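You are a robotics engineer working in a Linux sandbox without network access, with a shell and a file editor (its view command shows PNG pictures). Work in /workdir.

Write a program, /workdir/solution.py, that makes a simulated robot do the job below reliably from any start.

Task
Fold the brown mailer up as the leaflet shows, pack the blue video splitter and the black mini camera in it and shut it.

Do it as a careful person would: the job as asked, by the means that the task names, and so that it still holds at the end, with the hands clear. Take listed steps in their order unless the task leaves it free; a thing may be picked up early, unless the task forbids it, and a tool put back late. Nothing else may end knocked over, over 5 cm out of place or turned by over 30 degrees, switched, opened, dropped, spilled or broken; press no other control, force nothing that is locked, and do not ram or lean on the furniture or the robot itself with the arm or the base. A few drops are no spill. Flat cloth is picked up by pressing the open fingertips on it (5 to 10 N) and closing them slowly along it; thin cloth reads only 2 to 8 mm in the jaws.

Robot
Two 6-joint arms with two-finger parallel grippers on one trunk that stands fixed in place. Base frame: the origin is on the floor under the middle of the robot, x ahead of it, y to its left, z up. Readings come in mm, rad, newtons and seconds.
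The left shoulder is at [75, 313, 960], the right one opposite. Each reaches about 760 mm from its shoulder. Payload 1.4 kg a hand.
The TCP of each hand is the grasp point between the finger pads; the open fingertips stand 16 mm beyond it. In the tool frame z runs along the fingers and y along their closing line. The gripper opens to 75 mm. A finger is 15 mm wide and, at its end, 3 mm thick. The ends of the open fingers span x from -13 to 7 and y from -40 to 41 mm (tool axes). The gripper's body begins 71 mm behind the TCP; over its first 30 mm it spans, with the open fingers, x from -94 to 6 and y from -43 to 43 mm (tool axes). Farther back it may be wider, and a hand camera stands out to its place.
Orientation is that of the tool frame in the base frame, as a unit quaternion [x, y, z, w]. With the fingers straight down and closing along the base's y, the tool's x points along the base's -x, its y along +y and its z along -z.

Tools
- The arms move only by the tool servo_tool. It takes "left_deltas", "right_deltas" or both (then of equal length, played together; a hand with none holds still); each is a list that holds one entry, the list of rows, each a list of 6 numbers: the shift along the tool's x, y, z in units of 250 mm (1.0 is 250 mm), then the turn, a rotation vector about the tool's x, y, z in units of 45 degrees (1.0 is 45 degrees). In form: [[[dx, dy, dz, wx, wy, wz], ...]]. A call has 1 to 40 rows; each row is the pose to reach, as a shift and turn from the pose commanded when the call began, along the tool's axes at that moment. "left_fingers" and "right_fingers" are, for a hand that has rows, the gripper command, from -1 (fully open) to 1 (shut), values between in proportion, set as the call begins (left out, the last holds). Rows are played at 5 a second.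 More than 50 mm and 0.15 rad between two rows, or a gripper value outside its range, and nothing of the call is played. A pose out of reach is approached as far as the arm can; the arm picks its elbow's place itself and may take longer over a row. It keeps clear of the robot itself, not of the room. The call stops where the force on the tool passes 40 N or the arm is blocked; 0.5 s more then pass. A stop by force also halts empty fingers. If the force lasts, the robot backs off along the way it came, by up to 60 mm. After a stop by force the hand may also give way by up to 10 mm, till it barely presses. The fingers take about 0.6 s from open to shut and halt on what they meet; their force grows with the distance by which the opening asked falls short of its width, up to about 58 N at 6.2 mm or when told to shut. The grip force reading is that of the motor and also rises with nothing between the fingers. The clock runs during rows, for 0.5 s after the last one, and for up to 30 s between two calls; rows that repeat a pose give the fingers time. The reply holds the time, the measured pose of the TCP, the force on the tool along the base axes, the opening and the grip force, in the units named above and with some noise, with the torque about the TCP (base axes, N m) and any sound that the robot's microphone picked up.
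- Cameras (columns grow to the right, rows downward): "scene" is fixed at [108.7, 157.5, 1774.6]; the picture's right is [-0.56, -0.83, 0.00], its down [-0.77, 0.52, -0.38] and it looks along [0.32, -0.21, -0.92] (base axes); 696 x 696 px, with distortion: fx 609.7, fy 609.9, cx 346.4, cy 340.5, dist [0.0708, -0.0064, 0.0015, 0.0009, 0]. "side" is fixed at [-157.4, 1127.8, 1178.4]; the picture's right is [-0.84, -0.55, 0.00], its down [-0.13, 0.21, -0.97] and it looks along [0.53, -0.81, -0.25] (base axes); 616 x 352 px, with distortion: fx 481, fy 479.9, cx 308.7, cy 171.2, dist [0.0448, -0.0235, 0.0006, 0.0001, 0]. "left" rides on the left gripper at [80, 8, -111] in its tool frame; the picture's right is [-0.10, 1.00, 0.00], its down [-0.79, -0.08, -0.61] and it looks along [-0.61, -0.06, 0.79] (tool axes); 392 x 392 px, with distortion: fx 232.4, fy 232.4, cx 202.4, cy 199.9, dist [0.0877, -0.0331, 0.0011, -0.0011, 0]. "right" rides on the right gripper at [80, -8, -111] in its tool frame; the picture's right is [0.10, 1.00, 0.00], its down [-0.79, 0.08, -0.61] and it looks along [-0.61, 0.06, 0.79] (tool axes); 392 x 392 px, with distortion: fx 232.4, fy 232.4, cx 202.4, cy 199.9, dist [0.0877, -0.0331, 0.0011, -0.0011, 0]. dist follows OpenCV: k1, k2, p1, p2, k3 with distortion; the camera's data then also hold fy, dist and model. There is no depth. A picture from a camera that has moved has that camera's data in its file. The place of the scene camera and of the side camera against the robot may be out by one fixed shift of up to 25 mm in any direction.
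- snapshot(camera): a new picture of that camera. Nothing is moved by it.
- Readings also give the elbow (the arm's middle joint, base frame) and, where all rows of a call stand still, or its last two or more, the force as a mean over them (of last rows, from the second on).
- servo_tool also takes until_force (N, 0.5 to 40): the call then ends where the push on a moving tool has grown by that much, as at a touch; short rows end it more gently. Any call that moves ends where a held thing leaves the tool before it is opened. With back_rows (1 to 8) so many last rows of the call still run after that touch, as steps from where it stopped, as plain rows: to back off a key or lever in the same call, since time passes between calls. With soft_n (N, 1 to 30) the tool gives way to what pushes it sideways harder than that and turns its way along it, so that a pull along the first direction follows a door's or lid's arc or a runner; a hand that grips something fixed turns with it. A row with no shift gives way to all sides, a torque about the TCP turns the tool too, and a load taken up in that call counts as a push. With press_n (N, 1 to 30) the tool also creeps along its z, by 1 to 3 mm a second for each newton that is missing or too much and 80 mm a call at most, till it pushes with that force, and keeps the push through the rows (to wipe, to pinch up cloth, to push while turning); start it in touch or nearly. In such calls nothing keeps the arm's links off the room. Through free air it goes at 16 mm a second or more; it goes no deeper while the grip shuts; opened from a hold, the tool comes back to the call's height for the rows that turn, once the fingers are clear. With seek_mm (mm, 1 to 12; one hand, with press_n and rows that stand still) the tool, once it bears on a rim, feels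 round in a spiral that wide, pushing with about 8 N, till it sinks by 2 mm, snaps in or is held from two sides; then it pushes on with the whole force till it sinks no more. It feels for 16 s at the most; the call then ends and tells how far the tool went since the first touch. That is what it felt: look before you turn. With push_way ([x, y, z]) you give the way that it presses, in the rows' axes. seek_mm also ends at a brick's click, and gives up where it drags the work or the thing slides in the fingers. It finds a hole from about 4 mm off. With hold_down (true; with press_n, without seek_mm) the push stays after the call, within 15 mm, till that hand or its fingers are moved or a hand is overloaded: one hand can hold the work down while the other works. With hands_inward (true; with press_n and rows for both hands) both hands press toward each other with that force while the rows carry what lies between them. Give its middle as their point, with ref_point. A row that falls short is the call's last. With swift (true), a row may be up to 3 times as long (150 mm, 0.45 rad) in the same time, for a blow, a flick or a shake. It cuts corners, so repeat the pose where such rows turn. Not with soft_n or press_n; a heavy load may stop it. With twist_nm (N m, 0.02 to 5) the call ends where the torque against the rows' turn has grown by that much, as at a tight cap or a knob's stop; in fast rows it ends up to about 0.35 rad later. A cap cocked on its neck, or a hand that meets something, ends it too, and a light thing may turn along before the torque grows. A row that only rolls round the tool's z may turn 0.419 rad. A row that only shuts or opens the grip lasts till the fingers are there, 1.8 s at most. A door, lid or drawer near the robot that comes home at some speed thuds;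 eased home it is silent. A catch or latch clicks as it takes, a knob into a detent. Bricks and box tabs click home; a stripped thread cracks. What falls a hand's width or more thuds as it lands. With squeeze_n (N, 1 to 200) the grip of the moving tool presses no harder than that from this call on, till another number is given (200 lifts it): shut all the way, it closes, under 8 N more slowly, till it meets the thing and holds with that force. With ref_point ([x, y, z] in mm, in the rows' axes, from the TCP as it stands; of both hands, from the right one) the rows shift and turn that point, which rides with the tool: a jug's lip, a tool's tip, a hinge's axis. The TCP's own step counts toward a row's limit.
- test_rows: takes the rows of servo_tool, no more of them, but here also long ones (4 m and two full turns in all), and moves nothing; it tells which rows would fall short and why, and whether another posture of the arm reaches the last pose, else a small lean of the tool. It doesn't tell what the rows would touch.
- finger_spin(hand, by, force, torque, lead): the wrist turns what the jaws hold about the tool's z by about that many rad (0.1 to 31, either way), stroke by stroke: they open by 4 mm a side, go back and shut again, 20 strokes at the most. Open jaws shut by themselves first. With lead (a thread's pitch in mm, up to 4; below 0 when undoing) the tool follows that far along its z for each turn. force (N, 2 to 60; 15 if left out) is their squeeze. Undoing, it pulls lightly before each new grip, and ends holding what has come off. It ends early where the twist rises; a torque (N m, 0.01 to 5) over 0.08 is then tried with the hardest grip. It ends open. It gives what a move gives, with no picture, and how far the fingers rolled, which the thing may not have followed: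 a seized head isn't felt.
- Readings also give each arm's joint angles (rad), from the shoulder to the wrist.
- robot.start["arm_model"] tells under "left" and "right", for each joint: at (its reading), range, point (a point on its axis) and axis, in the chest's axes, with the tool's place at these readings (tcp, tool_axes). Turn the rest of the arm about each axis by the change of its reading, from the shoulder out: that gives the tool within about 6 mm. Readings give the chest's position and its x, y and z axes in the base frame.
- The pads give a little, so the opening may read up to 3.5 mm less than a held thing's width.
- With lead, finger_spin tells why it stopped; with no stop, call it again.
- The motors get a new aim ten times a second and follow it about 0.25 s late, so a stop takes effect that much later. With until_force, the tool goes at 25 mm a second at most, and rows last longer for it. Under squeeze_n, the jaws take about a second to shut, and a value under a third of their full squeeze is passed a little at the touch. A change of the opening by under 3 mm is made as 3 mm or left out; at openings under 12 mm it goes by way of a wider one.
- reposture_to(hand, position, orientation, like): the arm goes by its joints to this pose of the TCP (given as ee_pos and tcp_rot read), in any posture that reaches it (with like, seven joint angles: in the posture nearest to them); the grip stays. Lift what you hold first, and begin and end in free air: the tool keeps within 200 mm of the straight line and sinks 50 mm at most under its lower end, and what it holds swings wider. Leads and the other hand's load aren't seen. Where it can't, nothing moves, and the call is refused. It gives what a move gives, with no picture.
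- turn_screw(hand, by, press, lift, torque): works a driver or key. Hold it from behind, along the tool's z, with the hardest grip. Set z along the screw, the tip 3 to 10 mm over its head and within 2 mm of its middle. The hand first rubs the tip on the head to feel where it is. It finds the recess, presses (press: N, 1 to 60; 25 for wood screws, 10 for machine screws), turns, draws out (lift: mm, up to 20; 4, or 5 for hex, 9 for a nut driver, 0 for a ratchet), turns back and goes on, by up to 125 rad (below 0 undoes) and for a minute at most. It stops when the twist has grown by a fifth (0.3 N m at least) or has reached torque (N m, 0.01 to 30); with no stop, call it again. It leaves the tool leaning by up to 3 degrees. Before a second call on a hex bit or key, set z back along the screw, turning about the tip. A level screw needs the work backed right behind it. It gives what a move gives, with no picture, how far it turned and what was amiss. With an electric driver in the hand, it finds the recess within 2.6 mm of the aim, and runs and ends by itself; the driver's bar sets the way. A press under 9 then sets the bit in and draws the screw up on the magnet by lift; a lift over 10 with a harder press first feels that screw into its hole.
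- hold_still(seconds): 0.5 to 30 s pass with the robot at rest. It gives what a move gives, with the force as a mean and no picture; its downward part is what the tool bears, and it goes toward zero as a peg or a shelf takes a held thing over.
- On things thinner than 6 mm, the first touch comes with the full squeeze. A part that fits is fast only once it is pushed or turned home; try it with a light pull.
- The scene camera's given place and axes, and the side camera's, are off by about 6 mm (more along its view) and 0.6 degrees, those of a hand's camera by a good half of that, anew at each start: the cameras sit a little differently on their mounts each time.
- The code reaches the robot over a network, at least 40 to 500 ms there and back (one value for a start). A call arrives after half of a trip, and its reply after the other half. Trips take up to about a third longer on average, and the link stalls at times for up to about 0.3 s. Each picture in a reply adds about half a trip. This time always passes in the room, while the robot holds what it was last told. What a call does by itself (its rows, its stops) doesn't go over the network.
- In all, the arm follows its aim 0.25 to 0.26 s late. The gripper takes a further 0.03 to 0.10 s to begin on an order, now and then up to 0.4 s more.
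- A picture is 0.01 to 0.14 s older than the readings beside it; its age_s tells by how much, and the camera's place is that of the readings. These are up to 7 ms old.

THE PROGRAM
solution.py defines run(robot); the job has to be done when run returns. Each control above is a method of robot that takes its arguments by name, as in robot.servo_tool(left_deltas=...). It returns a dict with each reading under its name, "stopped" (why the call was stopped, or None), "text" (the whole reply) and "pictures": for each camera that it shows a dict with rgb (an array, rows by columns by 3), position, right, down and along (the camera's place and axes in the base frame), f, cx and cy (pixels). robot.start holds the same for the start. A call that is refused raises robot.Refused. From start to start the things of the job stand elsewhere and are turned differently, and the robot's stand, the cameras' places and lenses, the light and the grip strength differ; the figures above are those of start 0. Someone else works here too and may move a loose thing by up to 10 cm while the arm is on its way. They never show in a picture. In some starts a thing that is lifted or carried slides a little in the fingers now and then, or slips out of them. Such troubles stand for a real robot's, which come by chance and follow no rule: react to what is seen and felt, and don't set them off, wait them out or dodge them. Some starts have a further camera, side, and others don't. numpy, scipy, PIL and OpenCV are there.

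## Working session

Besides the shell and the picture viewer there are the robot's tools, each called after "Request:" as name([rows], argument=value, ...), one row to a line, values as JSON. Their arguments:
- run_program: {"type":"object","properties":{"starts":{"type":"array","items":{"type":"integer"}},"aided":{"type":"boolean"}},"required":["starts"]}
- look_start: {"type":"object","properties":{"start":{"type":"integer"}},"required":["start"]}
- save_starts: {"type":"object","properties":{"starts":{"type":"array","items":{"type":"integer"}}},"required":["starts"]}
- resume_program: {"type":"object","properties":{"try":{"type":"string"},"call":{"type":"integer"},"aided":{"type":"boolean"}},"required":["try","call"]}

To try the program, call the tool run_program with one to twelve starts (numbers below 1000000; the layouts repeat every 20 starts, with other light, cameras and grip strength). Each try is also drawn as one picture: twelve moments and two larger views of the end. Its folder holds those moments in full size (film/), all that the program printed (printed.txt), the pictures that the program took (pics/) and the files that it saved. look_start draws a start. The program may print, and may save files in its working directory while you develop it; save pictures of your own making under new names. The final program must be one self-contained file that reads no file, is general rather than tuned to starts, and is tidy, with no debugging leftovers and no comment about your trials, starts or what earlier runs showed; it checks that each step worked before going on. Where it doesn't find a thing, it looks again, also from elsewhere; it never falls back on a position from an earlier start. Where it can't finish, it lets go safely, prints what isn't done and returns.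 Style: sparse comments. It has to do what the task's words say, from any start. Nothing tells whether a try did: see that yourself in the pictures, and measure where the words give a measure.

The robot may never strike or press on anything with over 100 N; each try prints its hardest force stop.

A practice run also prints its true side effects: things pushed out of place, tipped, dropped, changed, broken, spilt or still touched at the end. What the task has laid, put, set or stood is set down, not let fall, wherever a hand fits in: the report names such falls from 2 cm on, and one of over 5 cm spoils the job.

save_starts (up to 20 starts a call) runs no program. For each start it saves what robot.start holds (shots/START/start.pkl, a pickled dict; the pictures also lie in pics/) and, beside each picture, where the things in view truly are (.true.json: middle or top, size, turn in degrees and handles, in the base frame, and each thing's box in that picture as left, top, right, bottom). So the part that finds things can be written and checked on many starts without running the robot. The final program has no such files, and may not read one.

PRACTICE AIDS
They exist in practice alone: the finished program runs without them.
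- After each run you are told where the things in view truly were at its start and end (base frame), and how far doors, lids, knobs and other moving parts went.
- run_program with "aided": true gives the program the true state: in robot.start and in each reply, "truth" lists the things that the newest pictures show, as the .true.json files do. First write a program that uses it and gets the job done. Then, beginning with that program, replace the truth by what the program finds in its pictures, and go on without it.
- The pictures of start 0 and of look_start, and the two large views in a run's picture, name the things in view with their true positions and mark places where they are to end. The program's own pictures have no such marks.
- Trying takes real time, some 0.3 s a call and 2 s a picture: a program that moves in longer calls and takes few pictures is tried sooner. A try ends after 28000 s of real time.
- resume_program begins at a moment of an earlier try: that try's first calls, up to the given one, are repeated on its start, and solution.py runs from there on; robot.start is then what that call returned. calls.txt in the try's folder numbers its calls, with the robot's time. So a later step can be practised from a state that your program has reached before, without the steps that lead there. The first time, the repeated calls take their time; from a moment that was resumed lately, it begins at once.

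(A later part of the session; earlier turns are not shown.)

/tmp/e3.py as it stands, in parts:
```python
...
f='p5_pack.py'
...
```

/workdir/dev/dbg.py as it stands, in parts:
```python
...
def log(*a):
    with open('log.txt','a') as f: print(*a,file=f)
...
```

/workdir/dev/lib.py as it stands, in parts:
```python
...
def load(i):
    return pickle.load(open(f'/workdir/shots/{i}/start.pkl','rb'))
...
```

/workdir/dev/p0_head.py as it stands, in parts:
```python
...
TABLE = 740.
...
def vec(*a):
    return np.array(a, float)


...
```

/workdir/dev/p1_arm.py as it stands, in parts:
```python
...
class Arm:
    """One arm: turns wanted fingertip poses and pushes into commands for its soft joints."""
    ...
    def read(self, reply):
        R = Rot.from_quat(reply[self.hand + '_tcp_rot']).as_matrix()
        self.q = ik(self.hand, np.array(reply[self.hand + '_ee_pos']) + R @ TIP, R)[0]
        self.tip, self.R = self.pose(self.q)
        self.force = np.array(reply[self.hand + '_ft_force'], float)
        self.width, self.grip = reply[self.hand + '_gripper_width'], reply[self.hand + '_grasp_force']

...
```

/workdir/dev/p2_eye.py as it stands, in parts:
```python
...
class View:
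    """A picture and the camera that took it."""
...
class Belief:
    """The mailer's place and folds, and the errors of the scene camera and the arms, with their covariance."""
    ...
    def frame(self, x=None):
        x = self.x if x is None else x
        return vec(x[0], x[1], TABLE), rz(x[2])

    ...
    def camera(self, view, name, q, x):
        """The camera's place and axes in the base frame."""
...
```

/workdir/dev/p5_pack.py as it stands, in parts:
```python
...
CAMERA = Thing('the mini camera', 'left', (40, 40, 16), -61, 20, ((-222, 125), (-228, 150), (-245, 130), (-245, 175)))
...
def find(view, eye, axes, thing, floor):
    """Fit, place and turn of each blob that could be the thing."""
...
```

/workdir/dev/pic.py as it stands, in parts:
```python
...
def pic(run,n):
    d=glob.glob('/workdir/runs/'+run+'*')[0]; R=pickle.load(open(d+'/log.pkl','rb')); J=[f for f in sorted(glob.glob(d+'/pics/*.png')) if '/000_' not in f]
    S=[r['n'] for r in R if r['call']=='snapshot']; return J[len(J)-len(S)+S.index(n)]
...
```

```bash
cd /workdir; cat > /tmp/c.py <<'E'
import cv2,numpy as np
im=cv2.imread('/workdir/runs/056_start1019/pics/282_scene.png')
c=cv2.resize(im[230:480,120:420],None,fx=4,fy=4,interpolation=cv2.INTER_CUBIC); cv2.imwrite('/tmp/a.png',c)
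E
python3 /tmp/c.py; cat dev/lib.py; cat dev/fl.py | head -40
```

```text
import numpy as np, cv2, pickle, json, glob, os
def load(i):
    return pickle.load(open(f'/workdir/shots/{i}/start.pkl','rb'))
def truth(i):
    out={}
    for f in sorted(glob.glob(f'/workdir/shots/{i}/pics/*.true.json')):
        for t in json.load(open(f))['things']: out.setdefault(t['name'],t)
    return out
def project(c,P):
    P=np.asarray(P,float); d=P-np.asarray(c['position'])
    z=d@np.asarray(c['along']); x=d@np.asarray(c['right'])/z; y=d@np.asarray(c['down'])/z
    k1,k2,p1,p2,k3=c.get('dist',[0]*5); r2=x*x+y*y
    s=1+k1*r2+k2*r2*r2+k3*r2**3
    xd=x*s+2*p1*x*y+p2*(r2+2*x*x); yd=y*s+p1*(r2+2*y*y)+2*p2*x*y
    return np.stack([c['f']*xd+c['cx'],c.get('fy',c['f'])*yd+c['cy']],-1)
def rect(c,o,u,v,ur,vr,s=2):
    U,V=np.meshgrid(np.arange(ur[0],ur[1],np.sign(ur[1]-ur[0])/s),np.arange(vr[0],vr[1],np.sign(vr[1]-vr[0])/s))
    P=np.asarray(o)+U[...,None]*np.asarray(u)+V[...,None]*np.asarray(v)
    p=project(c,P).astype(np.float32)
    return cv2.remap(c['rgb'],p[...,0],p[...,1],cv2.INTER_CUBIC)
def save(n,im): cv2.imwrite(n,im[...,::-1] if im.ndim==3 else im)
def loadpic(f):
    c=json.load(open(f.replace('.png','.json'))); c['rgb']=cv2.imread(f)[...,::-1].copy(); return c
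def ray(c,px):
    K=np.array([[c['f'],0,c['cx']],[0,c.get('fy',c['f']),c['cy']],[0,0,1]])
    n=cv2.undistortPoints(np.array(px,float).reshape(-1,1,2),K,np.array(c.get('dist',[0]*5),float)).reshape(-1,2)
    d=n[:,:1]*np.array(c['right'])+n[:,1:]*np.array(c['down'])+np.array(c['along'])
    return d/np.linalg.norm(d,axis=1)[:,None]
def tri(obs):
    A=np.zeros((3,3));b=np.zeros(3)
    for c,px in obs:
        d=ray(c,px)[0]; M=np.eye(3)-np.outer(d,d); A+=M;b+=M@np.array(c['position'])
    return np.linalg.solve(A,b)
# offline: scan a fold in a saved snapshot
import sys,pickle,glob,json,re
exec(''.join(open('/workdir/dev/'+f).read() for f in 'p0_head.py p1_arm.py p2_eye.py'.split()))
from PIL import Image
from pic import pic
np.set_printoptions(precision=0,suppress=True,linewidth=200)
def shot(run,n):
    d=glob.glob('/workdir/runs/'+run+'*')[0]; R=pickle.load(open(d+'/log.pkl','rb')); f=pic(run,n)
    P=json.load(open(f[:-3]+'json')); P['rgb']=np.array(Image.open(f).convert('RGB')); i=[r['n'] for r in R].index(n)
    h=R[i]['args']['camera']; B=Belief(); B.x,B.P,B.mount=R[i]['belief']; q=None
    if h!='scene':
        a=next(r for r in R[i::-1] if r['call']!='snapshot')['r']; q=Arm(h,a).q
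    return View(P),h,q,B,R[i]['r']
if __name__=='__main__':
  for d in sorted(glob.glob('../runs/044_*')):
    L=open(d+'/log.txt').read(); m=re.search(r'== tuckw call (\d+)',L)
    if not m: continue
    o=[]
    for n in (int(m[1])+2,int(m[1])+3):
        v,h,q,B,r=shot(d[8:],n); B.stir(3,1); B.expect({'flap':30},15); x=B.match(v,h,q,B.x)[0]
        a,lead=B.scan(v,h,q,x,'flap',np.arange(0,81,3.)); o.append('%s %.0f lead %.1f'%(h,a,lead))
    print(d,o,[t['now'] for t in r['truth']['things'] if 'flap' in t['name'] and 'now' in t] if isinstance(r['truth'],dict) else [t['now'] for t in r['truth'] if 'flap' in t['name'] and 'now' in t])
```

View /tmp/a.png

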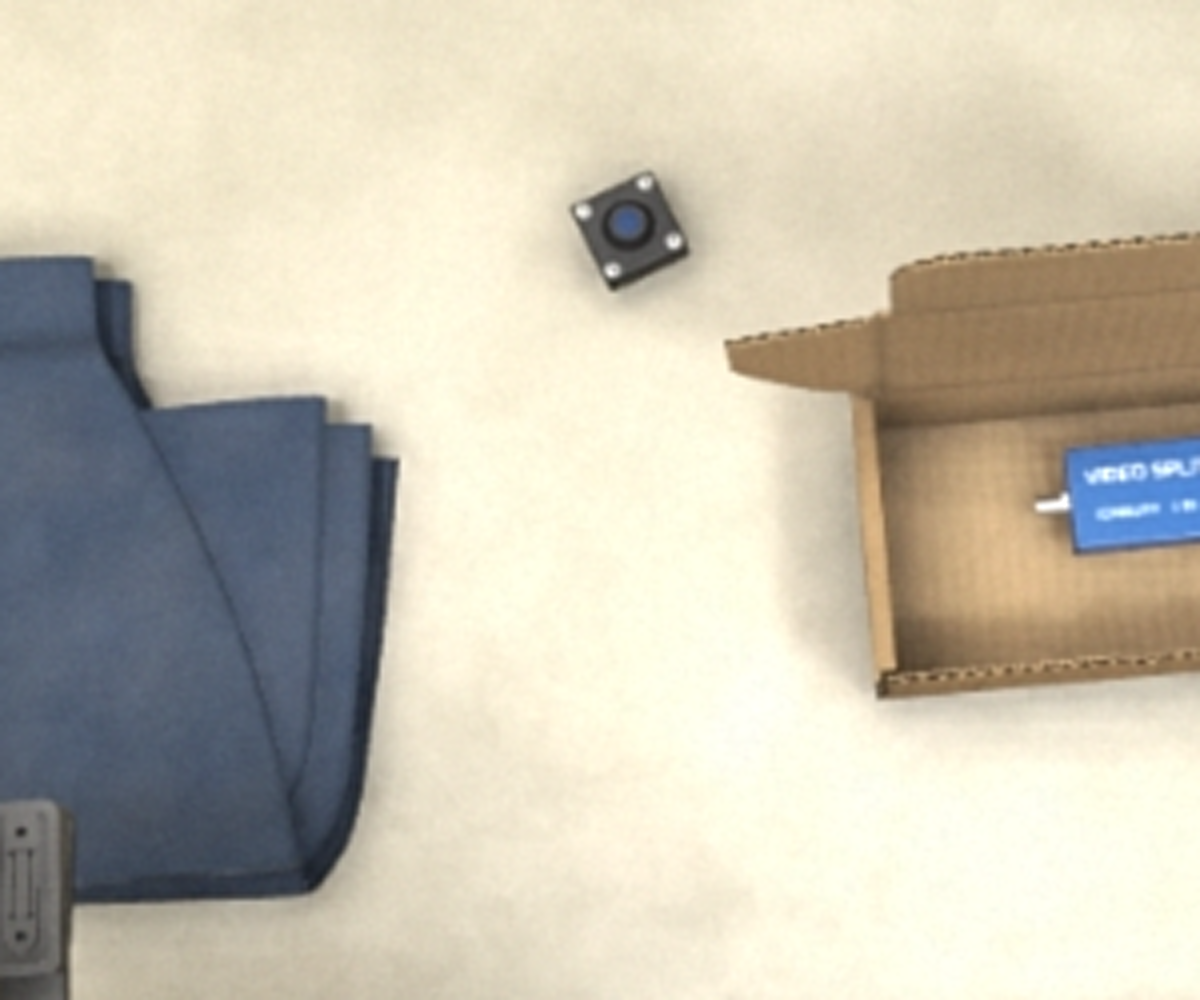

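```bash
cd /workdir/dev; cat pic.py; cat > boxed.py <<'E'
# features of all in-box candidates of the mini camera
import sys,pickle,glob,json,re,os
exec(''.join(open('/workdir/dev/'+f).read() for f in 'p0_head.py p1_arm.py p2_eye.py p3_base.py p4_fold.py p5_pack.py'.split()))
from PIL import Image
from pic import pic
_b=blobs; LAST=[0]
def blobs(view,seeds):
    for b in _b(view,seeds): LAST[0]=b; yield b
out=[]
for d in sorted(glob.glob('/workdir/runs/04[3-9]_*')+glob.glob('/workdir/runs/05*_*'))[int(sys.argv[1])::2]:
    if not os.path.exists(d+'/log.pkl'): continue
    L=open(d+'/log.txt').read(); m=re.search(r'== splitter call (\d+)',L); e=re.search(r'== (wings|end|fail) call (\d+)',L)
    if not m or not e: continue
    try: R=pickle.load(open(d+'/log.pkl','rb'))
    except Exception as x: print(d,x); continue
    for i,r in enumerate(R):
        if r['call']=='snapshot' and int(m[1])<r['n']<=int(e[2]) and r['args']['camera']!='right':
            try: f=pic(os.path.basename(d),r['n'])
            except Exception: continue
            P=json.load(open(f[:-3]+'json')); P['rgb']=np.array(Image.open(f).convert('RGB')); v=View(P); h=r['args']['camera']
            B=Belief(); B.x,B.P,B.mount=r['belief']; q=None
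            if h!='scene':
                a=next(x for x in R[i::-1] if x['call']!='snapshot')['r']; q=Arm(h,a).q
                if a['left_grasp_force']>15: continue
            t=r['r'].get('truth',[]); t=t['things'] if isinstance(t,dict) else t; t=[x['centre'] for x in t if 'mini camera' in x['name']]
            o,T=B.frame()
            for fit,place in find(v,*B.camera(v,h,q,B.x),CAMERA,TABLE+3):
                hull,colour,contrast=LAST[0][:3]; l=(vec(*place[:2],740)-o)@T
                mask=cv2.fillConvexPoly(np.zeros(v.warm.shape,np.uint8),hull.astype(int),1); ring=cv2.dilate(mask,np.ones((15,15)))>cv2.dilate(mask,np.ones((7,7)))
                out.append(dict(run=os.path.basename(d),n=r['n'],cam=h,fit=fit,inside=bool((abs(l[:2])<(95,55)).all()),l=l,true=bool(t) and np.linalg.norm(vec(*t[0][:2])-place[:2])<30,known=bool(t),
                  contrast=contrast,warm=np.log((colour[0]+8)/(colour[2]+8)),around=float(np.median(v.warm[ring])),cold=float(np.percentile(v.warm[mask>0],5)),tone=v.tone,f=f))
pickle.dump(out,open(f'/tmp/boxed{sys.argv[1]}.pkl','wb')); print(len(out))
E
time (python3 boxed.py 0 & python3 boxed.py 1; wait)
```

```text
import pickle,glob,sys
def pic(run,n):
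    d=glob.glob('/workdir/runs/'+run+'*')[0]; R=pickle.load(open(d+'/log.pkl','rb')); J=[f for f in sorted(glob.glob(d+'/pics/*.png')) if '/000_' not in f]
    S=[r['n'] for r in R if r['call']=='snapshot']; return J[len(J)-len(S)+S.index(n)]
if __name__=='__main__': print(*[pic(sys.argv[1],int(n)) for n in sys.argv[2:]])
1562
1555
real	2m21.641s
user	4m32.817s
sys	0m2.083s
```

```bash
cd /workdir/dev; cat > /tmp/b2.py <<'E'
import pickle,numpy as np
from collections import defaultdict
D=pickle.load(open('/tmp/boxed0.pkl','rb'))+pickle.load(open('/tmp/boxed1.pkl','rb'))
np.set_printoptions(precision=2,suppress=True,linewidth=200)
pc=lambda a:np.percentile(a,(0,2,10,50,90,98,100))
for cam in('scene','left'):
  for inside in(True,False):
    for true in(True,False):
        S=[d for d in D if d['cam']==cam and d['inside']==inside and d['true']==true and d['fit']>(.6 if inside else .7)]
        if not S: continue
        best={}
        for d in S:
            k=d['run'],d['n']
            if k not in best or d['fit']>best[k]['fit']: best[k]=d
        print(cam,'inside' if inside else 'outside',true,len(S),len(best))
        for k,f in dict(fit=lambda d:d['fit'],contrast=lambda d:d['contrast'],warm=lambda d:d['warm'],diff=lambda d:d['around']-d['warm'],cold=lambda d:d['cold']).items(): print('    ',k,pc([f(d) for d in best.values()]))
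        if not true and len(best)<25:
            for d in best.values(): print('       ',d['run'],d['n'],'%.2f c%.1f w%.2f a%.2f'%(d['fit'],d['contrast'],d['warm'],d['around']),d['l'][:2].round(),d['known'])
E
python3 /tmp/b2.py
```

```text
scene inside True 3 1
     fit [0.82 0.82 0.82 0.82 0.82 0.82 0.82]
     contrast [1.65 1.65 1.65 1.65 1.65 1.65 1.65]
     warm [0.17 0.17 0.17 0.17 0.17 0.17 0.17]
     diff [0.38 0.38 0.38 0.38 0.38 0.38 0.38]
     cold [-0.23 -0.23 -0.23 -0.23 -0.23 -0.23 -0.23]
scene inside False 3 3
     fit [0.81 0.81 0.81 0.82 0.82 0.82 0.82]
     contrast [1.66 1.66 1.66 1.69 1.7  1.7  1.7 ]
     warm [0.46 0.46 0.46 0.46 0.46 0.46 0.46]
     diff [-0.26 -0.26 -0.26 -0.24 -0.24 -0.23 -0.23]
     cold [0.39 0.39 0.39 0.4  0.41 0.41 0.41]
        056_start1019 223 0.82 c1.7 w0.46 a0.21 [-89. -41.] True
        056_start1019 224 0.81 c1.7 w0.46 a0.22 [-89. -41.] True
        056_start1019 243 0.82 c1.7 w0.46 a0.22 [-87. -44.] True
scene outside True 1347 336
     fit [0.78 0.84 0.87 0.9  0.94 0.95 0.96]
     contrast [2.1  2.3  2.43 2.71 3.06 3.15 3.61]
     warm [-0.01  0.02  0.07  0.14  0.21  0.25  0.27]
     diff [0.01 0.07 0.09 0.12 0.14 0.16 0.18]
     cold [-0.3  -0.28 -0.24 -0.15 -0.07 -0.04  0.08]
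scene outside False 26 21
     fit [0.71 0.71 0.71 0.75 0.82 0.84 0.84]
     contrast [1.73 1.73 1.74 2.07 3.35 5.85 7.08]
     warm [-0.13 -0.13  0.1   0.3   0.46  0.46  0.46]
     diff [-0.26 -0.26 -0.25 -0.13 -0.06  0.38  0.39]
     cold [-0.22 -0.22 -0.11  0.13  0.27  0.29  0.29]
        049_start334 223 0.82 c1.7 w0.38 a0.24 [528.  -6.] True
        049_start341 211 0.73 c2.4 w0.46 a0.19 [ 368. -114.] True
        049_start341 212 0.76 c1.8 w0.45 a0.20 [ 370. -115.] True
        049_start341 231 0.76 c1.9 w0.45 a0.21 [ 372. -111.] True
        049_start341 232 0.74 c1.9 w0.46 a0.21 [ 376. -113.] True
        049_start341 247 0.77 c2.3 w0.45 a0.20 [ 371. -110.] True
        049_start341 248 0.75 c2.0 w0.45 a0.20 [ 372. -111.] True
        049_start341 260 0.73 c1.9 w0.46 a0.20 [ 372. -111.] True
        049_start341 261 0.71 c2.2 w0.45 a0.20 [ 372. -110.] True
        053_start414 258 0.71 c2.1 w0.13 a0.08 [464.  85.] True
        053_start414 282 0.73 c2.1 w0.13 a0.07 [464.  89.] True
        053_start419 248 0.84 c2.9 w-0.13 a0.25 [-319.   30.] True
        053_start419 269 0.84 c3.0 w-0.13 a0.25 [-307.   30.] True
        056_start1111 238 0.71 c4.0 w0.18 a0.06 [473. -52.] True
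        044_start331 226 0.79 c7.1 w0.45 a0.32 [371. 102.] True
        049_start342 235 0.77 c1.7 w0.11 a-0.02 [480. -12.] True
        049_start342 236 0.76 c1.8 w0.11 a-0.01 [480. -13.] True
        049_start342 255 0.74 c1.7 w0.10 a-0.03 [484. -12.] True
        049_start342 256 0.76 c1.8 w0.11 a-0.02 [482. -10.] True
        049_start346 237 0.73 c3.4 w0.30 a0.22 [530. -69.] True
        049_start346 238 0.73 c3.3 w0.30 a0.22 [530. -69.] True
left inside True 254 70
     fit [0.77 0.82 0.87 0.91 0.93 0.94 0.95]
     contrast [1.65 1.68 1.8  2.05 2.2  2.33 2.44]
     warm [0.03 0.04 0.07 0.15 0.2  0.23 0.24]
     diff [0.28 0.32 0.37 0.4  0.42 0.43 0.43]
     cold [-0.56 -0.49 -0.34 -0.24 -0.17 -0.14 -0.11]
left outside True 373 90
     fit [0.8  0.86 0.9  0.93 0.96 0.97 0.98]
     contrast [2.09 2.44 2.61 2.81 3.26 3.61 3.89]
     warm [-0.06  0.    0.11  0.18  0.25  0.31  0.32]
     diff [0.01 0.02 0.06 0.11 0.15 0.16 0.18]
     cold [-0.43 -0.35 -0.3  -0.18  0.07  0.14  0.16]
left outside False 20 15
     fit [0.7  0.71 0.71 0.76 0.81 0.82 0.82]
     contrast [1.86 1.94 2.18 2.72 3.71 3.74 3.74]
     warm [-0.23 -0.21 -0.15 -0.07  0.17  0.28  0.29]
     diff [-0.06 -0.06 -0.04  0.16  0.32  0.41  0.43]
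     cold [-0.27 -0.26 -0.23 -0.11  0.08  0.13  0.15]
        044_start316 228 0.74 c3.7 w-0.01 a0.21 [325. 324.] True
        044_start318 215 0.73 c3.4 w-0.03 a0.06 [364. 309.] True
        049_start341 265 0.71 c2.7 w-0.15 a0.22 [-337.  -88.] True
        050_start361 235 0.70 c3.3 w-0.12 a0.03 [365. 292.] True
        053_start405 276 0.77 c3.7 w-0.08 a0.13 [347. 318.] True
        056_start1100 278 0.80 c1.9 w0.29 a0.27 [341.  16.] True
        043_start301 219 0.76 c2.2 w0.06 a-0.00 [-412.  111.] True
        049_start340 262 0.71 c3.6 w-0.06 a0.17 [324. 317.] True
        050_start348 249 0.81 c3.4 w0.06 a0.23 [332. 337.] True
        050_start360 262 0.80 c3.7 w-0.07 a0.15 [292. 320.] True
        050_start362 316 0.82 c2.3 w-0.15 a0.00 [-336.  -23.] True
        050_start362 331 0.80 c2.3 w-0.15 a-0.12 [-334.  -36.] True
        050_start362 334 0.72 c2.5 w0.24 a0.18 [279. -40.] True
        050_start362 346 0.76 c2.2 w-0.15 a-0.13 [-337.  -42.] True
        050_start376 271 0.73 c2.3 w-0.23 a0.20 [-330.  108.] True
```

```bash
cd /workdir/dev; cat > /tmp/b3.py <<'E'
import pickle,numpy as np,cv2
from PIL import Image
D=pickle.load(open('/tmp/boxed0.pkl','rb'))+pickle.load(open('/tmp/boxed1.pkl','rb'))
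np.set_printoptions(precision=2,suppress=True,linewidth=200)
pc=lambda a:np.percentile(a,(0,2,10,50,90,98,100))
C={}
def tone(f):
    if f not in C:
        rgb=cv2.GaussianBlur(np.array(Image.open(f).convert('RGB')).astype(np.float32),(0,0),.7); top=rgb.max(2); warm=np.log((rgb[...,0]+8)/(rgb[...,2]+8)); lum=rgb.mean(2)
        ok=top<248; b=ok&(lum>np.percentile(lum[ok],80))
        C[f]=np.median(warm[b]),np.percentile(warm[b],25)
    return C[f]
for cam in('scene','left'):
  for inside in(True,False):
    for true in(True,False):
        S=[d for d in D if d['cam']==cam and d['inside']==inside and d['true']==true and d['fit']>(.6 if inside else .7)]
        if not S: continue
        best={}
        for d in S:
            k=d['run'],d['n']
            if k not in best or d['fit']>best[k]['fit']: best[k]=d
        print(cam,'inside' if inside else 'outside',true,len(S),len(best))
        for k in (0,1): print('    ',k,pc([tone(d['f'])[k]-d['warm'] for d in best.values()]))
        if not true: print('      ',sorted((round(tone(d['f'])[0]-d['warm'],2),round(d['fit'],2)) for d in best.values()))
E
python3 /tmp/b3.py | sed 's/np.float[0-9]*//g'
```

```text
scene inside True 3 1
     0 [0.07 0.07 0.07 0.07 0.07 0.07 0.07]
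     1 [0. 0. 0. 0. 0. 0. 0.]
scene inside False 3 3
     0 [-0.31 -0.31 -0.31 -0.31 -0.31 -0.31 -0.31]
     1 [-0.34 -0.34 -0.33 -0.33 -0.33 -0.33 -0.33]
       [((-0.31), (0.81)), ((-0.31), (0.82)), ((-0.31), (0.82))]
scene outside True 1347 336
     0 [0.01 0.04 0.08 0.11 0.14 0.15 0.17]
     1 [-0.04  0.01  0.04  0.07  0.1   0.13  0.15]
scene outside False 26 21
     0 [-0.19 -0.18 -0.17  0.03  0.13  0.38  0.38]
     1 [-0.21 -0.2  -0.18 -0.01  0.08  0.36  0.36]
       [((-0.19), (0.79)), ((-0.17), (0.71)), ((-0.17), (0.73)), ((-0.17), (0.73)), ((-0.17), (0.74)), ((-0.17), (0.75)), ((-0.17), (0.77)), ((-0.16), (0.76)), ((-0.16), (0.76)), ((-0.1), (0.82)), ((0.03), (0.73)), ((0.03), (0.73)), ((0.06), (0.71)), ((0.08), (0.76)), ((0.09), (0.74)), ((0.09), (0.76)), ((0.09), (0.77)), ((0.13), (0.71)), ((0.13), (0.73)), ((0.37), (0.84)), ((0.38), (0.84))]
left inside True 254 70
     0 [-0.02  0.    0.06  0.08  0.13  0.21  0.42]
     1 [-0.04 -0.02  0.03  0.07  0.1   0.13  0.35]
left outside True 373 90
     0 [-0.07 -0.05  0.01  0.07  0.1   0.13  0.13]
     1 [-0.11 -0.09 -0.01  0.05  0.09  0.12  0.12]
left outside False 20 15
     0 [-0.05 -0.03  0.09  0.28  0.4   0.42  0.43]
     1 [-0.05 -0.03  0.09  0.27  0.39  0.42  0.43]
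       [((-0.05), (0.8)), ((0.03), (0.72)), ((0.2), (0.76)), ((0.22), (0.7)), ((0.24), (0.74)), ((0.26), (0.81)), ((0.27), (0.73)), ((0.28), (0.71)), ((0.28), (0.77)), ((0.28), (0.8)), ((0.36), (0.71)), ((0.4), (0.76)), ((0.4), (0.8)), ((0.4), (0.82)), ((0.43), (0.73))]
```

```bash
cd /workdir; ls; ls dev; cat dev/p5_pack.py
```

```text
dev
pics
runs
shots
show.sh
solution.py
start0
v
a.py
base0.py
boxed.py
build.sh
cam.py
cg.py
ch.py
ch2.py
ch3.py
ch4.py
dbg.py
dm.py
dry.py
ds.py
e1.py
e2.py
e3.py
e4.py
e5.py
e6.py
e7.py
ears.py
ex.py
fin.sh
final_054.py
fl.py
fl2.py
fo.py
ft.py
fw.py
gm.py
hm.py
hs.py
kin.py
lay.py
lg.sh
lib.py
ls.sh
m1.py
m2.py
m3.py
m4.py
m5.py
m6.py
m7.py
m8.py
mk.sh
mont.py
mt.py
mv.py
old
opt2.py
opt2d.py
opt3.py
p0_head.py
p1_arm.py
p2_eye.py
p3_base.py
p3_job.py
p3_old.py
p4_fold.py
p5_pack.py
p6_lid.py
p7_job.py
pic.py
raw.py
resume.txt
rm.py
sim2d.py
sm.sh
still.py
sub.py
sw.sh
t1.py
t10.py
t11.py
t12.py
t2.py
t3.py
t4.py
t5.py
t6.py
t7.py
t8.py
t9.py
try2d.py
tweak.py
vt.py
x0.py


# ---------------------------------------------------------------- packing

Thing = namedtuple('Thing', 'name hand size berth pitch spots')
SPLITTER = Thing('the video splitter', 'right', (83, 44, 20), 26, 35, ((228, 170), (245, 180), (260, 195), (250, 220)))
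CAMERA = Thing('the mini camera', 'left', (40, 40, 16), -61, 20, ((-222, 125), (-228, 150), (-245, 130), (-245, 175)))
CUBE = np.array(np.meshgrid(*[(-.5, .5)] * 3)).reshape(3, -1).T


def blobs(view, seeds):
    """Each seed grown to where its colour is halfway to that of its surroundings: hull, colour, and its contrast."""
    square = lambda n: np.ones((n, n), np.uint8)
    seeds = cv2.morphologyEx(cv2.morphologyEx(seeds.astype(np.uint8), cv2.MORPH_CLOSE, square(3)), cv2.MORPH_OPEN, square(3))
    count, label, stats, _ = cv2.connectedComponentsWithStats(seeds)
    for k in range(1, count):
        if 60 < stats[k, 4] < 20000:
            seed = (label == k).astype(np.uint8)
            near = cv2.dilate(seed, square(9))
            colour, around = np.median(view.rgb[seed > 0], 0), np.median(view.rgb[cv2.dilate(near, square(7)) > near], 0)
            share = (view.rgb - around) @ (colour - around) / (np.sum((colour - around) ** 2) + 1)
            shadow = view.warm > np.log((np.r_[colour[0], around[0]] + 8) / (np.r_[colour[2], around[2]] + 8)).max() + .12
            grown = cv2.morphologyEx(((share > .5) & ~shadow).astype(np.uint8) * near, cv2.MORPH_OPEN, square(3)) | seed
            contour = max(cv2.findContours(grown, cv2.RETR_EXTERNAL, cv2.CHAIN_APPROX_NONE)[0], key=cv2.contourArea)
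            hull = cv2.convexHull(contour).astype(np.float32)
            if cv2.contourArea(contour) > .6 * cv2.contourArea(hull):
                yield hull + .6 * np.sign(hull - hull.mean(0)), colour, around.mean() / (colour.mean() + 1)


def find(view, eye, axes, thing, floor):
    """Fit, place and turn of each blob that could be the thing."""
    size, z = np.array(thing.size), floor + thing.size[2] / 2
    top = view.rgb.max(2)
    if thing is SPLITTER:
        seeds = [view.warm < level for level in (-.55, -.3, -.05)]
    else:
        seeds = [(top < level * np.percentile(top, 85)) & (view.warm < .5) for level in (.25, .29, .34, .4, .48, .56)]
    outline = lambda x: cv2.convexHull(view.project(CUBE * size @ rz(x[2]).T + (x[0], x[1], z), eye, axes).astype(np.float32))
    for hull, colour, contrast in (blob for seed in seeds for blob in blobs(view, seed)):
        area, moments = cv2.contourArea(hull), cv2.moments(hull)
        x, y, _ = view.ground(vec(moments['m10'], moments['m01']) / moments['m00'], z, eye, axes)
        if not (265 < x < 780 and abs(y) < 520 and .45 < area / cv2.contourArea(outline((x, y, 0))) < 1.7):
            continue
        blue = colour[2] > 1.3 * colour[0] + 4
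        if blue != (thing is SPLITTER) or not blue and contrast < 1.6:
            continue

        def misfit(pose):
            shape = outline(pose)
            both = min(cv2.intersectConvexConvex(shape, hull)[0], area, cv2.contourArea(shape))
            return 1 - both / (area + cv2.contourArea(shape) - both)
        guess = min((vec(x, y, a) for a in range(0, 180, 10)), key=misfit)
        fit = minimize(misfit, guess, method='Nelder-Mead',
                       options={'initial_simplex': guess + np.eye(4, 3) * 4, 'xatol': .2, 'fatol': .002})
        yield 1 - fit.fun, fit.x


def grasp(azimuth, pitch=0, roll=0):
    """Hand orientation with its camera toward this azimuth, leaning that way by pitch and sideways by roll."""
    return rz(azimuth + 180) @ rx(roll) @ ry(-pitch) @ DOWN


HAND = vec(*((x, y * s, z, r) for s in (-1, 1) for x, y, z, r in (
    (7, 40, -25, 3), (-42, 44, -45, 3), (0, 42, -60, 3), (-65, 44, -70, 3), (0, 44, -95, 8), (-44, 44, -95, 8), (-88, 44, -95, 8),
    (-40, 14, -135, 18), (0, 8, -130, 14), (25, 8, -135, 12))), (0, 0, -95, 8), (50, 0, -135, 12), (72, 0, -135, 16), (97, 0, -135, 22))
OPEN_BOX = vec(((-110, -61, 0), (110, 61, 72)), ((-158, 52, 70), (158, 68, 185)), ((-95, 52, 185), (95, 68, 247)))


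def distance(points, boxes):
    return np.linalg.norm(np.maximum(0, np.maximum(boxes[:, :1] - points, points - boxes[:, 1:])), axis=2).min(0)


class Packer(Folder):
    folded = False

    def room(self, h, tip, R):
        """Least distance of the arm from the furniture and the mailer, or its shortfall in reach, in mm."""
        (_, _, elbow, knuckle, wrist, _), axes = fk(h, ik(h, tip, R)[0])[2:]
        points = np.r_[tip + HAND[:, :3] @ R.T, [wrist, wrist + 62 * SIGN[h] * axes[4]], np.linspace(knuckle, elbow, 6)]
        solid = vec(((-300, -900, 0), (163, 900, 855)), ((325, -2000, 0), (900, self.edge - 12, 962)), ((0, -900, 0), (900, 900, 725)))
        gap = distance(points, solid)
        if self.folded:
            gap = np.minimum(gap, distance(self.local(points), OPEN_BOX))
        return min((gap - np.r_[HAND[:, 3], 35, 38, [42] * 6]).min(), self.arm[h].spare(tip, R))

    def route(self, h, tip, R, jaws=None):
        """Takes a hand to this pose, straight or by way of points beside the mailer."""
        self.unpark(h)
        s, ends = SIDE[h], [self.arm[h].aim[:2], (tip, R)]
        steps = vec((70, 0, 0), (125, 0, 0), (45, -10, 90), (65, -65, 130)) * (s, 1, 1) @ self.belief.frame()[1].T
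        stops = ends + [(p + step, O) for p, O in ends for step in steps]
        stops += [self.world((u * s, v, z), stance(h, yaw, 10))[:2]
                  for z in (125, 270) for u, v in ((235, -10), (245, 60), (200, -30)) for yaw in (40, 0, 80)]
        turnings = product((None, 2, 3, 4, 5), (None, 6, 7, 8, 9), (None, *range(10, len(stops))))
        ways = [[k for k in (0, leave, via, enter, 1) if k is not None] for leave, enter, via in turnings]
        leg = lru_cache(None)(lambda a, b: min(self.room(h, *between(stops[a], stops[b], k)) for k in np.linspace(.08, 1, 12)))
        least = lambda way: min(map(leg, way, way[1:]))
        enough = min(self.room(h, tip, R) - 3, 12)
        way = next((way for way in ways if least(way) > enough), None) or max(ways, key=lambda way: least(way) - 2 * len(way))
        self.body.move({h: [(*stops[k], NONE) for k in way[1:]]}, None if jaws is None else {h: jaws}, rest=1)
        self.arm[h].anchor()

    def park(self, *hands):
        for h in hands:
            if not self.parked(h):
                if self.aim(h)[0][2] < 95:
                    self.go({h: [(self.aim(h)[0] - 45 * self.aim(h)[1][:, 2] + 20 * Z, self.aim(h)[1])]})
                self.route(h, READY[h], DOWN, 75)
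                self.body.move({h: [(PARK[h], DOWN, NONE)]}, rest=1)

    def take_wall(self, h):
        self.route(h, *self.world(*self.side_pose(h, 55))[:2], 45)
        self.check(h)
        self.go({h: [self.side_pose(h, 35), self.side_pose(h)]}, step=20)
        self.pinch(h, 5)

    def slide(self, h, off, askew=False):
        """Draws the folded mailer by a side wall to this far beside its station; False if it is there already."""
        goal = self.station() + (5, off * SIGN[h], .055 * self.station()[1])
        if not self.folded or abs(self.belief.x[1] - goal[1]) < 55 and not askew:
            return False
        self.park(OTHER[h])
        self.take_wall(h)
        self.belief.x[POSE] = goal
        self.go({h: [self.side_pose(h)]}, step=20, rest=2)
        self.go({}, {h: 35}, rest=1)
        self.go({h: [self.side_pose(h, 55)]})
        self.park(h)
        self.see('scene', 110, 25)
        return True

    def spot(self, name, thing, boxed=False):
        """Where a new picture shows the thing, on the table or in the mailer; None if it does not."""
        view = View(self.body.look(name))
        q = self.arm[name].q if name in HANDS else None
        found = find(view, *self.belief.camera(view, name, q, self.belief.x), thing, TABLE + CARD * boxed)
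        inside = lambda place: (np.abs(self.local(vec(*place[:2], TABLE))[:2]) < (95, 55)).all()
        found = [(fit, place) for fit, place in found if (fit > .6 and inside(place) if boxed else fit > .78) and place[1] > self.edge - 15]
        return max(found, key=lambda f: f[0])[1] if found else None

    def locate(self, thing):
        h = thing.hand
        self.park(*HANDS)
        place = self.spot('scene', thing)
        if place is None and self.slide(OTHER[h], 110):
            place = self.spot('scene', thing)
        for u, v, z, front in ((220, 60, 270, 20), (215, -50, 220, 5), (230, -130, 200, 0), (120, -60, 270, 10)):
            if place is None:
                self.route(h, *self.world((u * SIDE[h], v, z), stance(h, 0, front))[:2], 75)
                place = self.spot(h, thing)
        if place is None:
            raise Failed('find ' + thing.name)
        return place

    def grip_pose(self, place, R, jaws):
        z = 1.5 + jaws / 2 * abs(R[2, 1]) + 7 * abs(R[2, 0])
        return vec(place[0], place[1], TABLE + z) + (7 * R[:, 2] + 3 * R[:, 0]) * (1, 1, 0)

    def choose_grip(self, thing, place, least=5):
        """The squarest, most upright grasp that has room: its cost, azimuth, pitch, roll and jaw width."""
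        h, best = thing.hand, (np.inf,)
        for skew, pitch, roll in product((0, 14, -14, 28, -28), range(least, 46, 5), (0, 6, -6, 12, -12)):
            cost, jaws = pitch + 2.5 * abs(roll) + 1.5 * abs(skew), 64 if roll and abs(skew) < 20 else 75
            if cost < best[0] and (thing is SPLITTER or not roll):
                for azimuth in place[2] + skew + np.arange(0, 360, 180 if thing is SPLITTER else 90):
                    R = grasp(azimuth, pitch, roll)
                    room = min(self.room(h, self.grip_pose(place, R, jaws) - back * R[:, 2], R) for back in (0, 65))
                    best = min(best, (cost + 4 * max(16 - room, 0) + 10 * max(8 - room, 0), azimuth, pitch, roll, jaws))
        return best

    def drag(self, thing, place, haven):
        """Draws a thing that no grasp has room for toward a better place, with the fingertips on its top."""
        h, top = thing.hand, vec(place[0], place[1], TABLE + thing.size[2] + 2)
        far = np.linalg.norm((haven - top)[:2])
        way = (haven - top) * (1, 1, 0) / (far + .1)
        end = top + way * min(far, 100)
        room = lambda R: min(16, *(self.room(h, p, R) for p in (top + 45 * Z, top, end)))
        R = max((grasp(azimuth, pitch) for pitch in range(10, 46, 5) for azimuth in range(0, 360, 20)), key=room)
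        if room(R) < -5:
            raise Failed('reach ' + thing.name)
        self.route(h, top + 45 * Z, R, 0)
        self.body.move({h: [(top + 8 * Z, R, NONE, 15), (top, R, -3 * Z, 4), (end, R, way - 3 * Z, 8)]}, rest=1)
        self.body.move({h: [(end + 4 * Z, R, NONE), (end + 45 * Z, R, NONE, 15)]})

    def pick(self, thing, place, haven, least=5):
        """Takes the thing from the table, and notes where it sits in the hand."""
        h, period = thing.hand, 180 if thing is SPLITTER else 90
        for _ in range(4):
            cost, azimuth, pitch, roll, jaws = self.choose_grip(thing, place, least)
            if cost > 90:
                if abs(self.local(vec(*place[:2], TABLE))[0]) > 175 or not self.slide(OTHER[h], 110):
                    self.drag(thing, place, haven)
                return False
            R = grasp(azimuth, pitch, roll)
            self.route(h, self.grip_pose(place, R, jaws) - 65 * R[:, 2], R, jaws)
            seen = self.spot(h, thing)
            if seen is None:
                return False
            turn, place, off = (seen[2] - place[2] + period / 2) % period - period / 2, seen, np.linalg.norm((seen - place)[:2])
            R = grasp(azimuth + turn, pitch, roll)
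            tip = self.grip_pose(place, R, jaws)
            if off < 25 and abs(turn) < 12 and self.room(h, tip, R) > 0:
                break
        else:
            return False
        self.body.move({h: [(tip - 35 * R[:, 2], R, NONE, 15), (tip - 6 * R[:, 2], R, NONE, 10), (tip, R, -Z, 4)]}, rest=2)
        self.body.move({h: [(self.grip_pose(place, R, thing.size[1]), R, -Z)]}, {h: 0}, rest=3)
        self.pitch, self.held = pitch, self.arm[h].R.T @ (vec(place[0], place[1], TABLE) - self.arm[h].tip) * (1, 0, 1)
        gripped = self.holds(h) and abs(self.arm[h].width - thing.size[1]) < 7
        if not gripped:
            self.go({}, {h: 75}, rest=2)
        self.body.move({h: [(tip + 8 * Z - 12 * R[:, 2], R, NONE, 10), (tip - 65 * R[:, 2], R, NONE)]}, step=25)
        return self.holds(h)

    def put(self, h, foot, O, clear):
        """Sets the held thing down with its foot at this place of the mailer's frame; False if it was lost on the way."""
        tip = foot - O @ self.held + 22 * abs(O[2, 1]) * Z
        above = lambda z: (tip + z * (Z - 1.3 * abs(O[2, 1]) * V), O)
        self.route(h, *self.world(*above(clear))[:2])
        if self.holds(h) and foot[2]:
            self.check(h)
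            self.go({h: [above(clear - 8)]})
        if self.holds(h):
            self.go({h: [above(16), (*above(2), NONE, 6), (tip, O, -3 * Z)]}, step=16, rest=2)
        placed = self.holds(h)
        if placed:
            self.go({h: [above(3)]}, {h: self.arm[h].width + 11}, rest=3)
        self.go({h: [(*above(max(30, self.aim(h)[0][2] - tip[2])), NONE, 12), above(clear + 11)]}, step=25, rest=1)
        return placed

    def set_aside(self, h, spot, turn):
        turn = self.belief.frame()[1].T @ rz(turn)
        return self.put(h, self.local(vec(*spot[:2], TABLE)), turn @ stance(h, 25) @ ry(-self.pitch), 45)

    def clear_way(self, thing):
        """Moves a thing to where the blank neither sweeps over it nor, once folded, hides it."""
        h, goal, long = thing.hand, self.station(), thing is SPLITTER
        low = np.abs(PLACE[:, 1]) < 128
        swept = np.concatenate([PLACE[low | (k == 0), :2] @ rz(a)[:2, :2].T + (x, y)
                                for k, (x, y, a) in enumerate(np.linspace(self.belief.x[POSE], goal + (10, 0, 0), 6))])
        free = lambda p: min(np.linalg.norm(swept - (p + rz(p[2]) @ (d * long, 0, 0))[:2], axis=1).min() for d in (-36, 0, 36))
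        spots = [vec(goal[0] + v, goal[1] - u, 25 * SIDE[h]) for u, v in thing.spots]
        spot = next((p for p in spots if free(p) > 48), max(spots, key=free))
        if not self.holds(h):
            place = self.locate(thing)
            if free(spot) < 32 or free(place) > min(36, free(spot) - 10) and (long or np.linalg.norm((place - spot)[:2]) < 70):
                return True
            _, _, pitch, roll, _ = self.choose_grip(thing, spot)
            if not self.pick(thing, place, spot, min(pitch + abs(roll), 40)):
                return False
        self.set_aside(h, spot, goal[2])
        return False

    def pack(self, thing):
        h = thing.hand
        if not self.holds(h):
            self.park(*HANDS)
            if self.spot('scene', thing, True) is not None:
                return True
            if not self.pick(thing, self.locate(thing), self.world((225 * SIDE[h], 130, 0), DOWN)[0]):
                return False
        if self.pitch > thing.pitch:
            self.set_aside(h, self.world((215 * SIDE[h], 0, 0), DOWN)[0], self.belief.x[2])
            return False
        self.put(h, vec(thing.berth, 18, CARD), rx(22) @ stance(h, 90, 0, self.pitch), 104)
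        done = self.spot(h, thing, True) is not None
        self.park(h)
        return done
```

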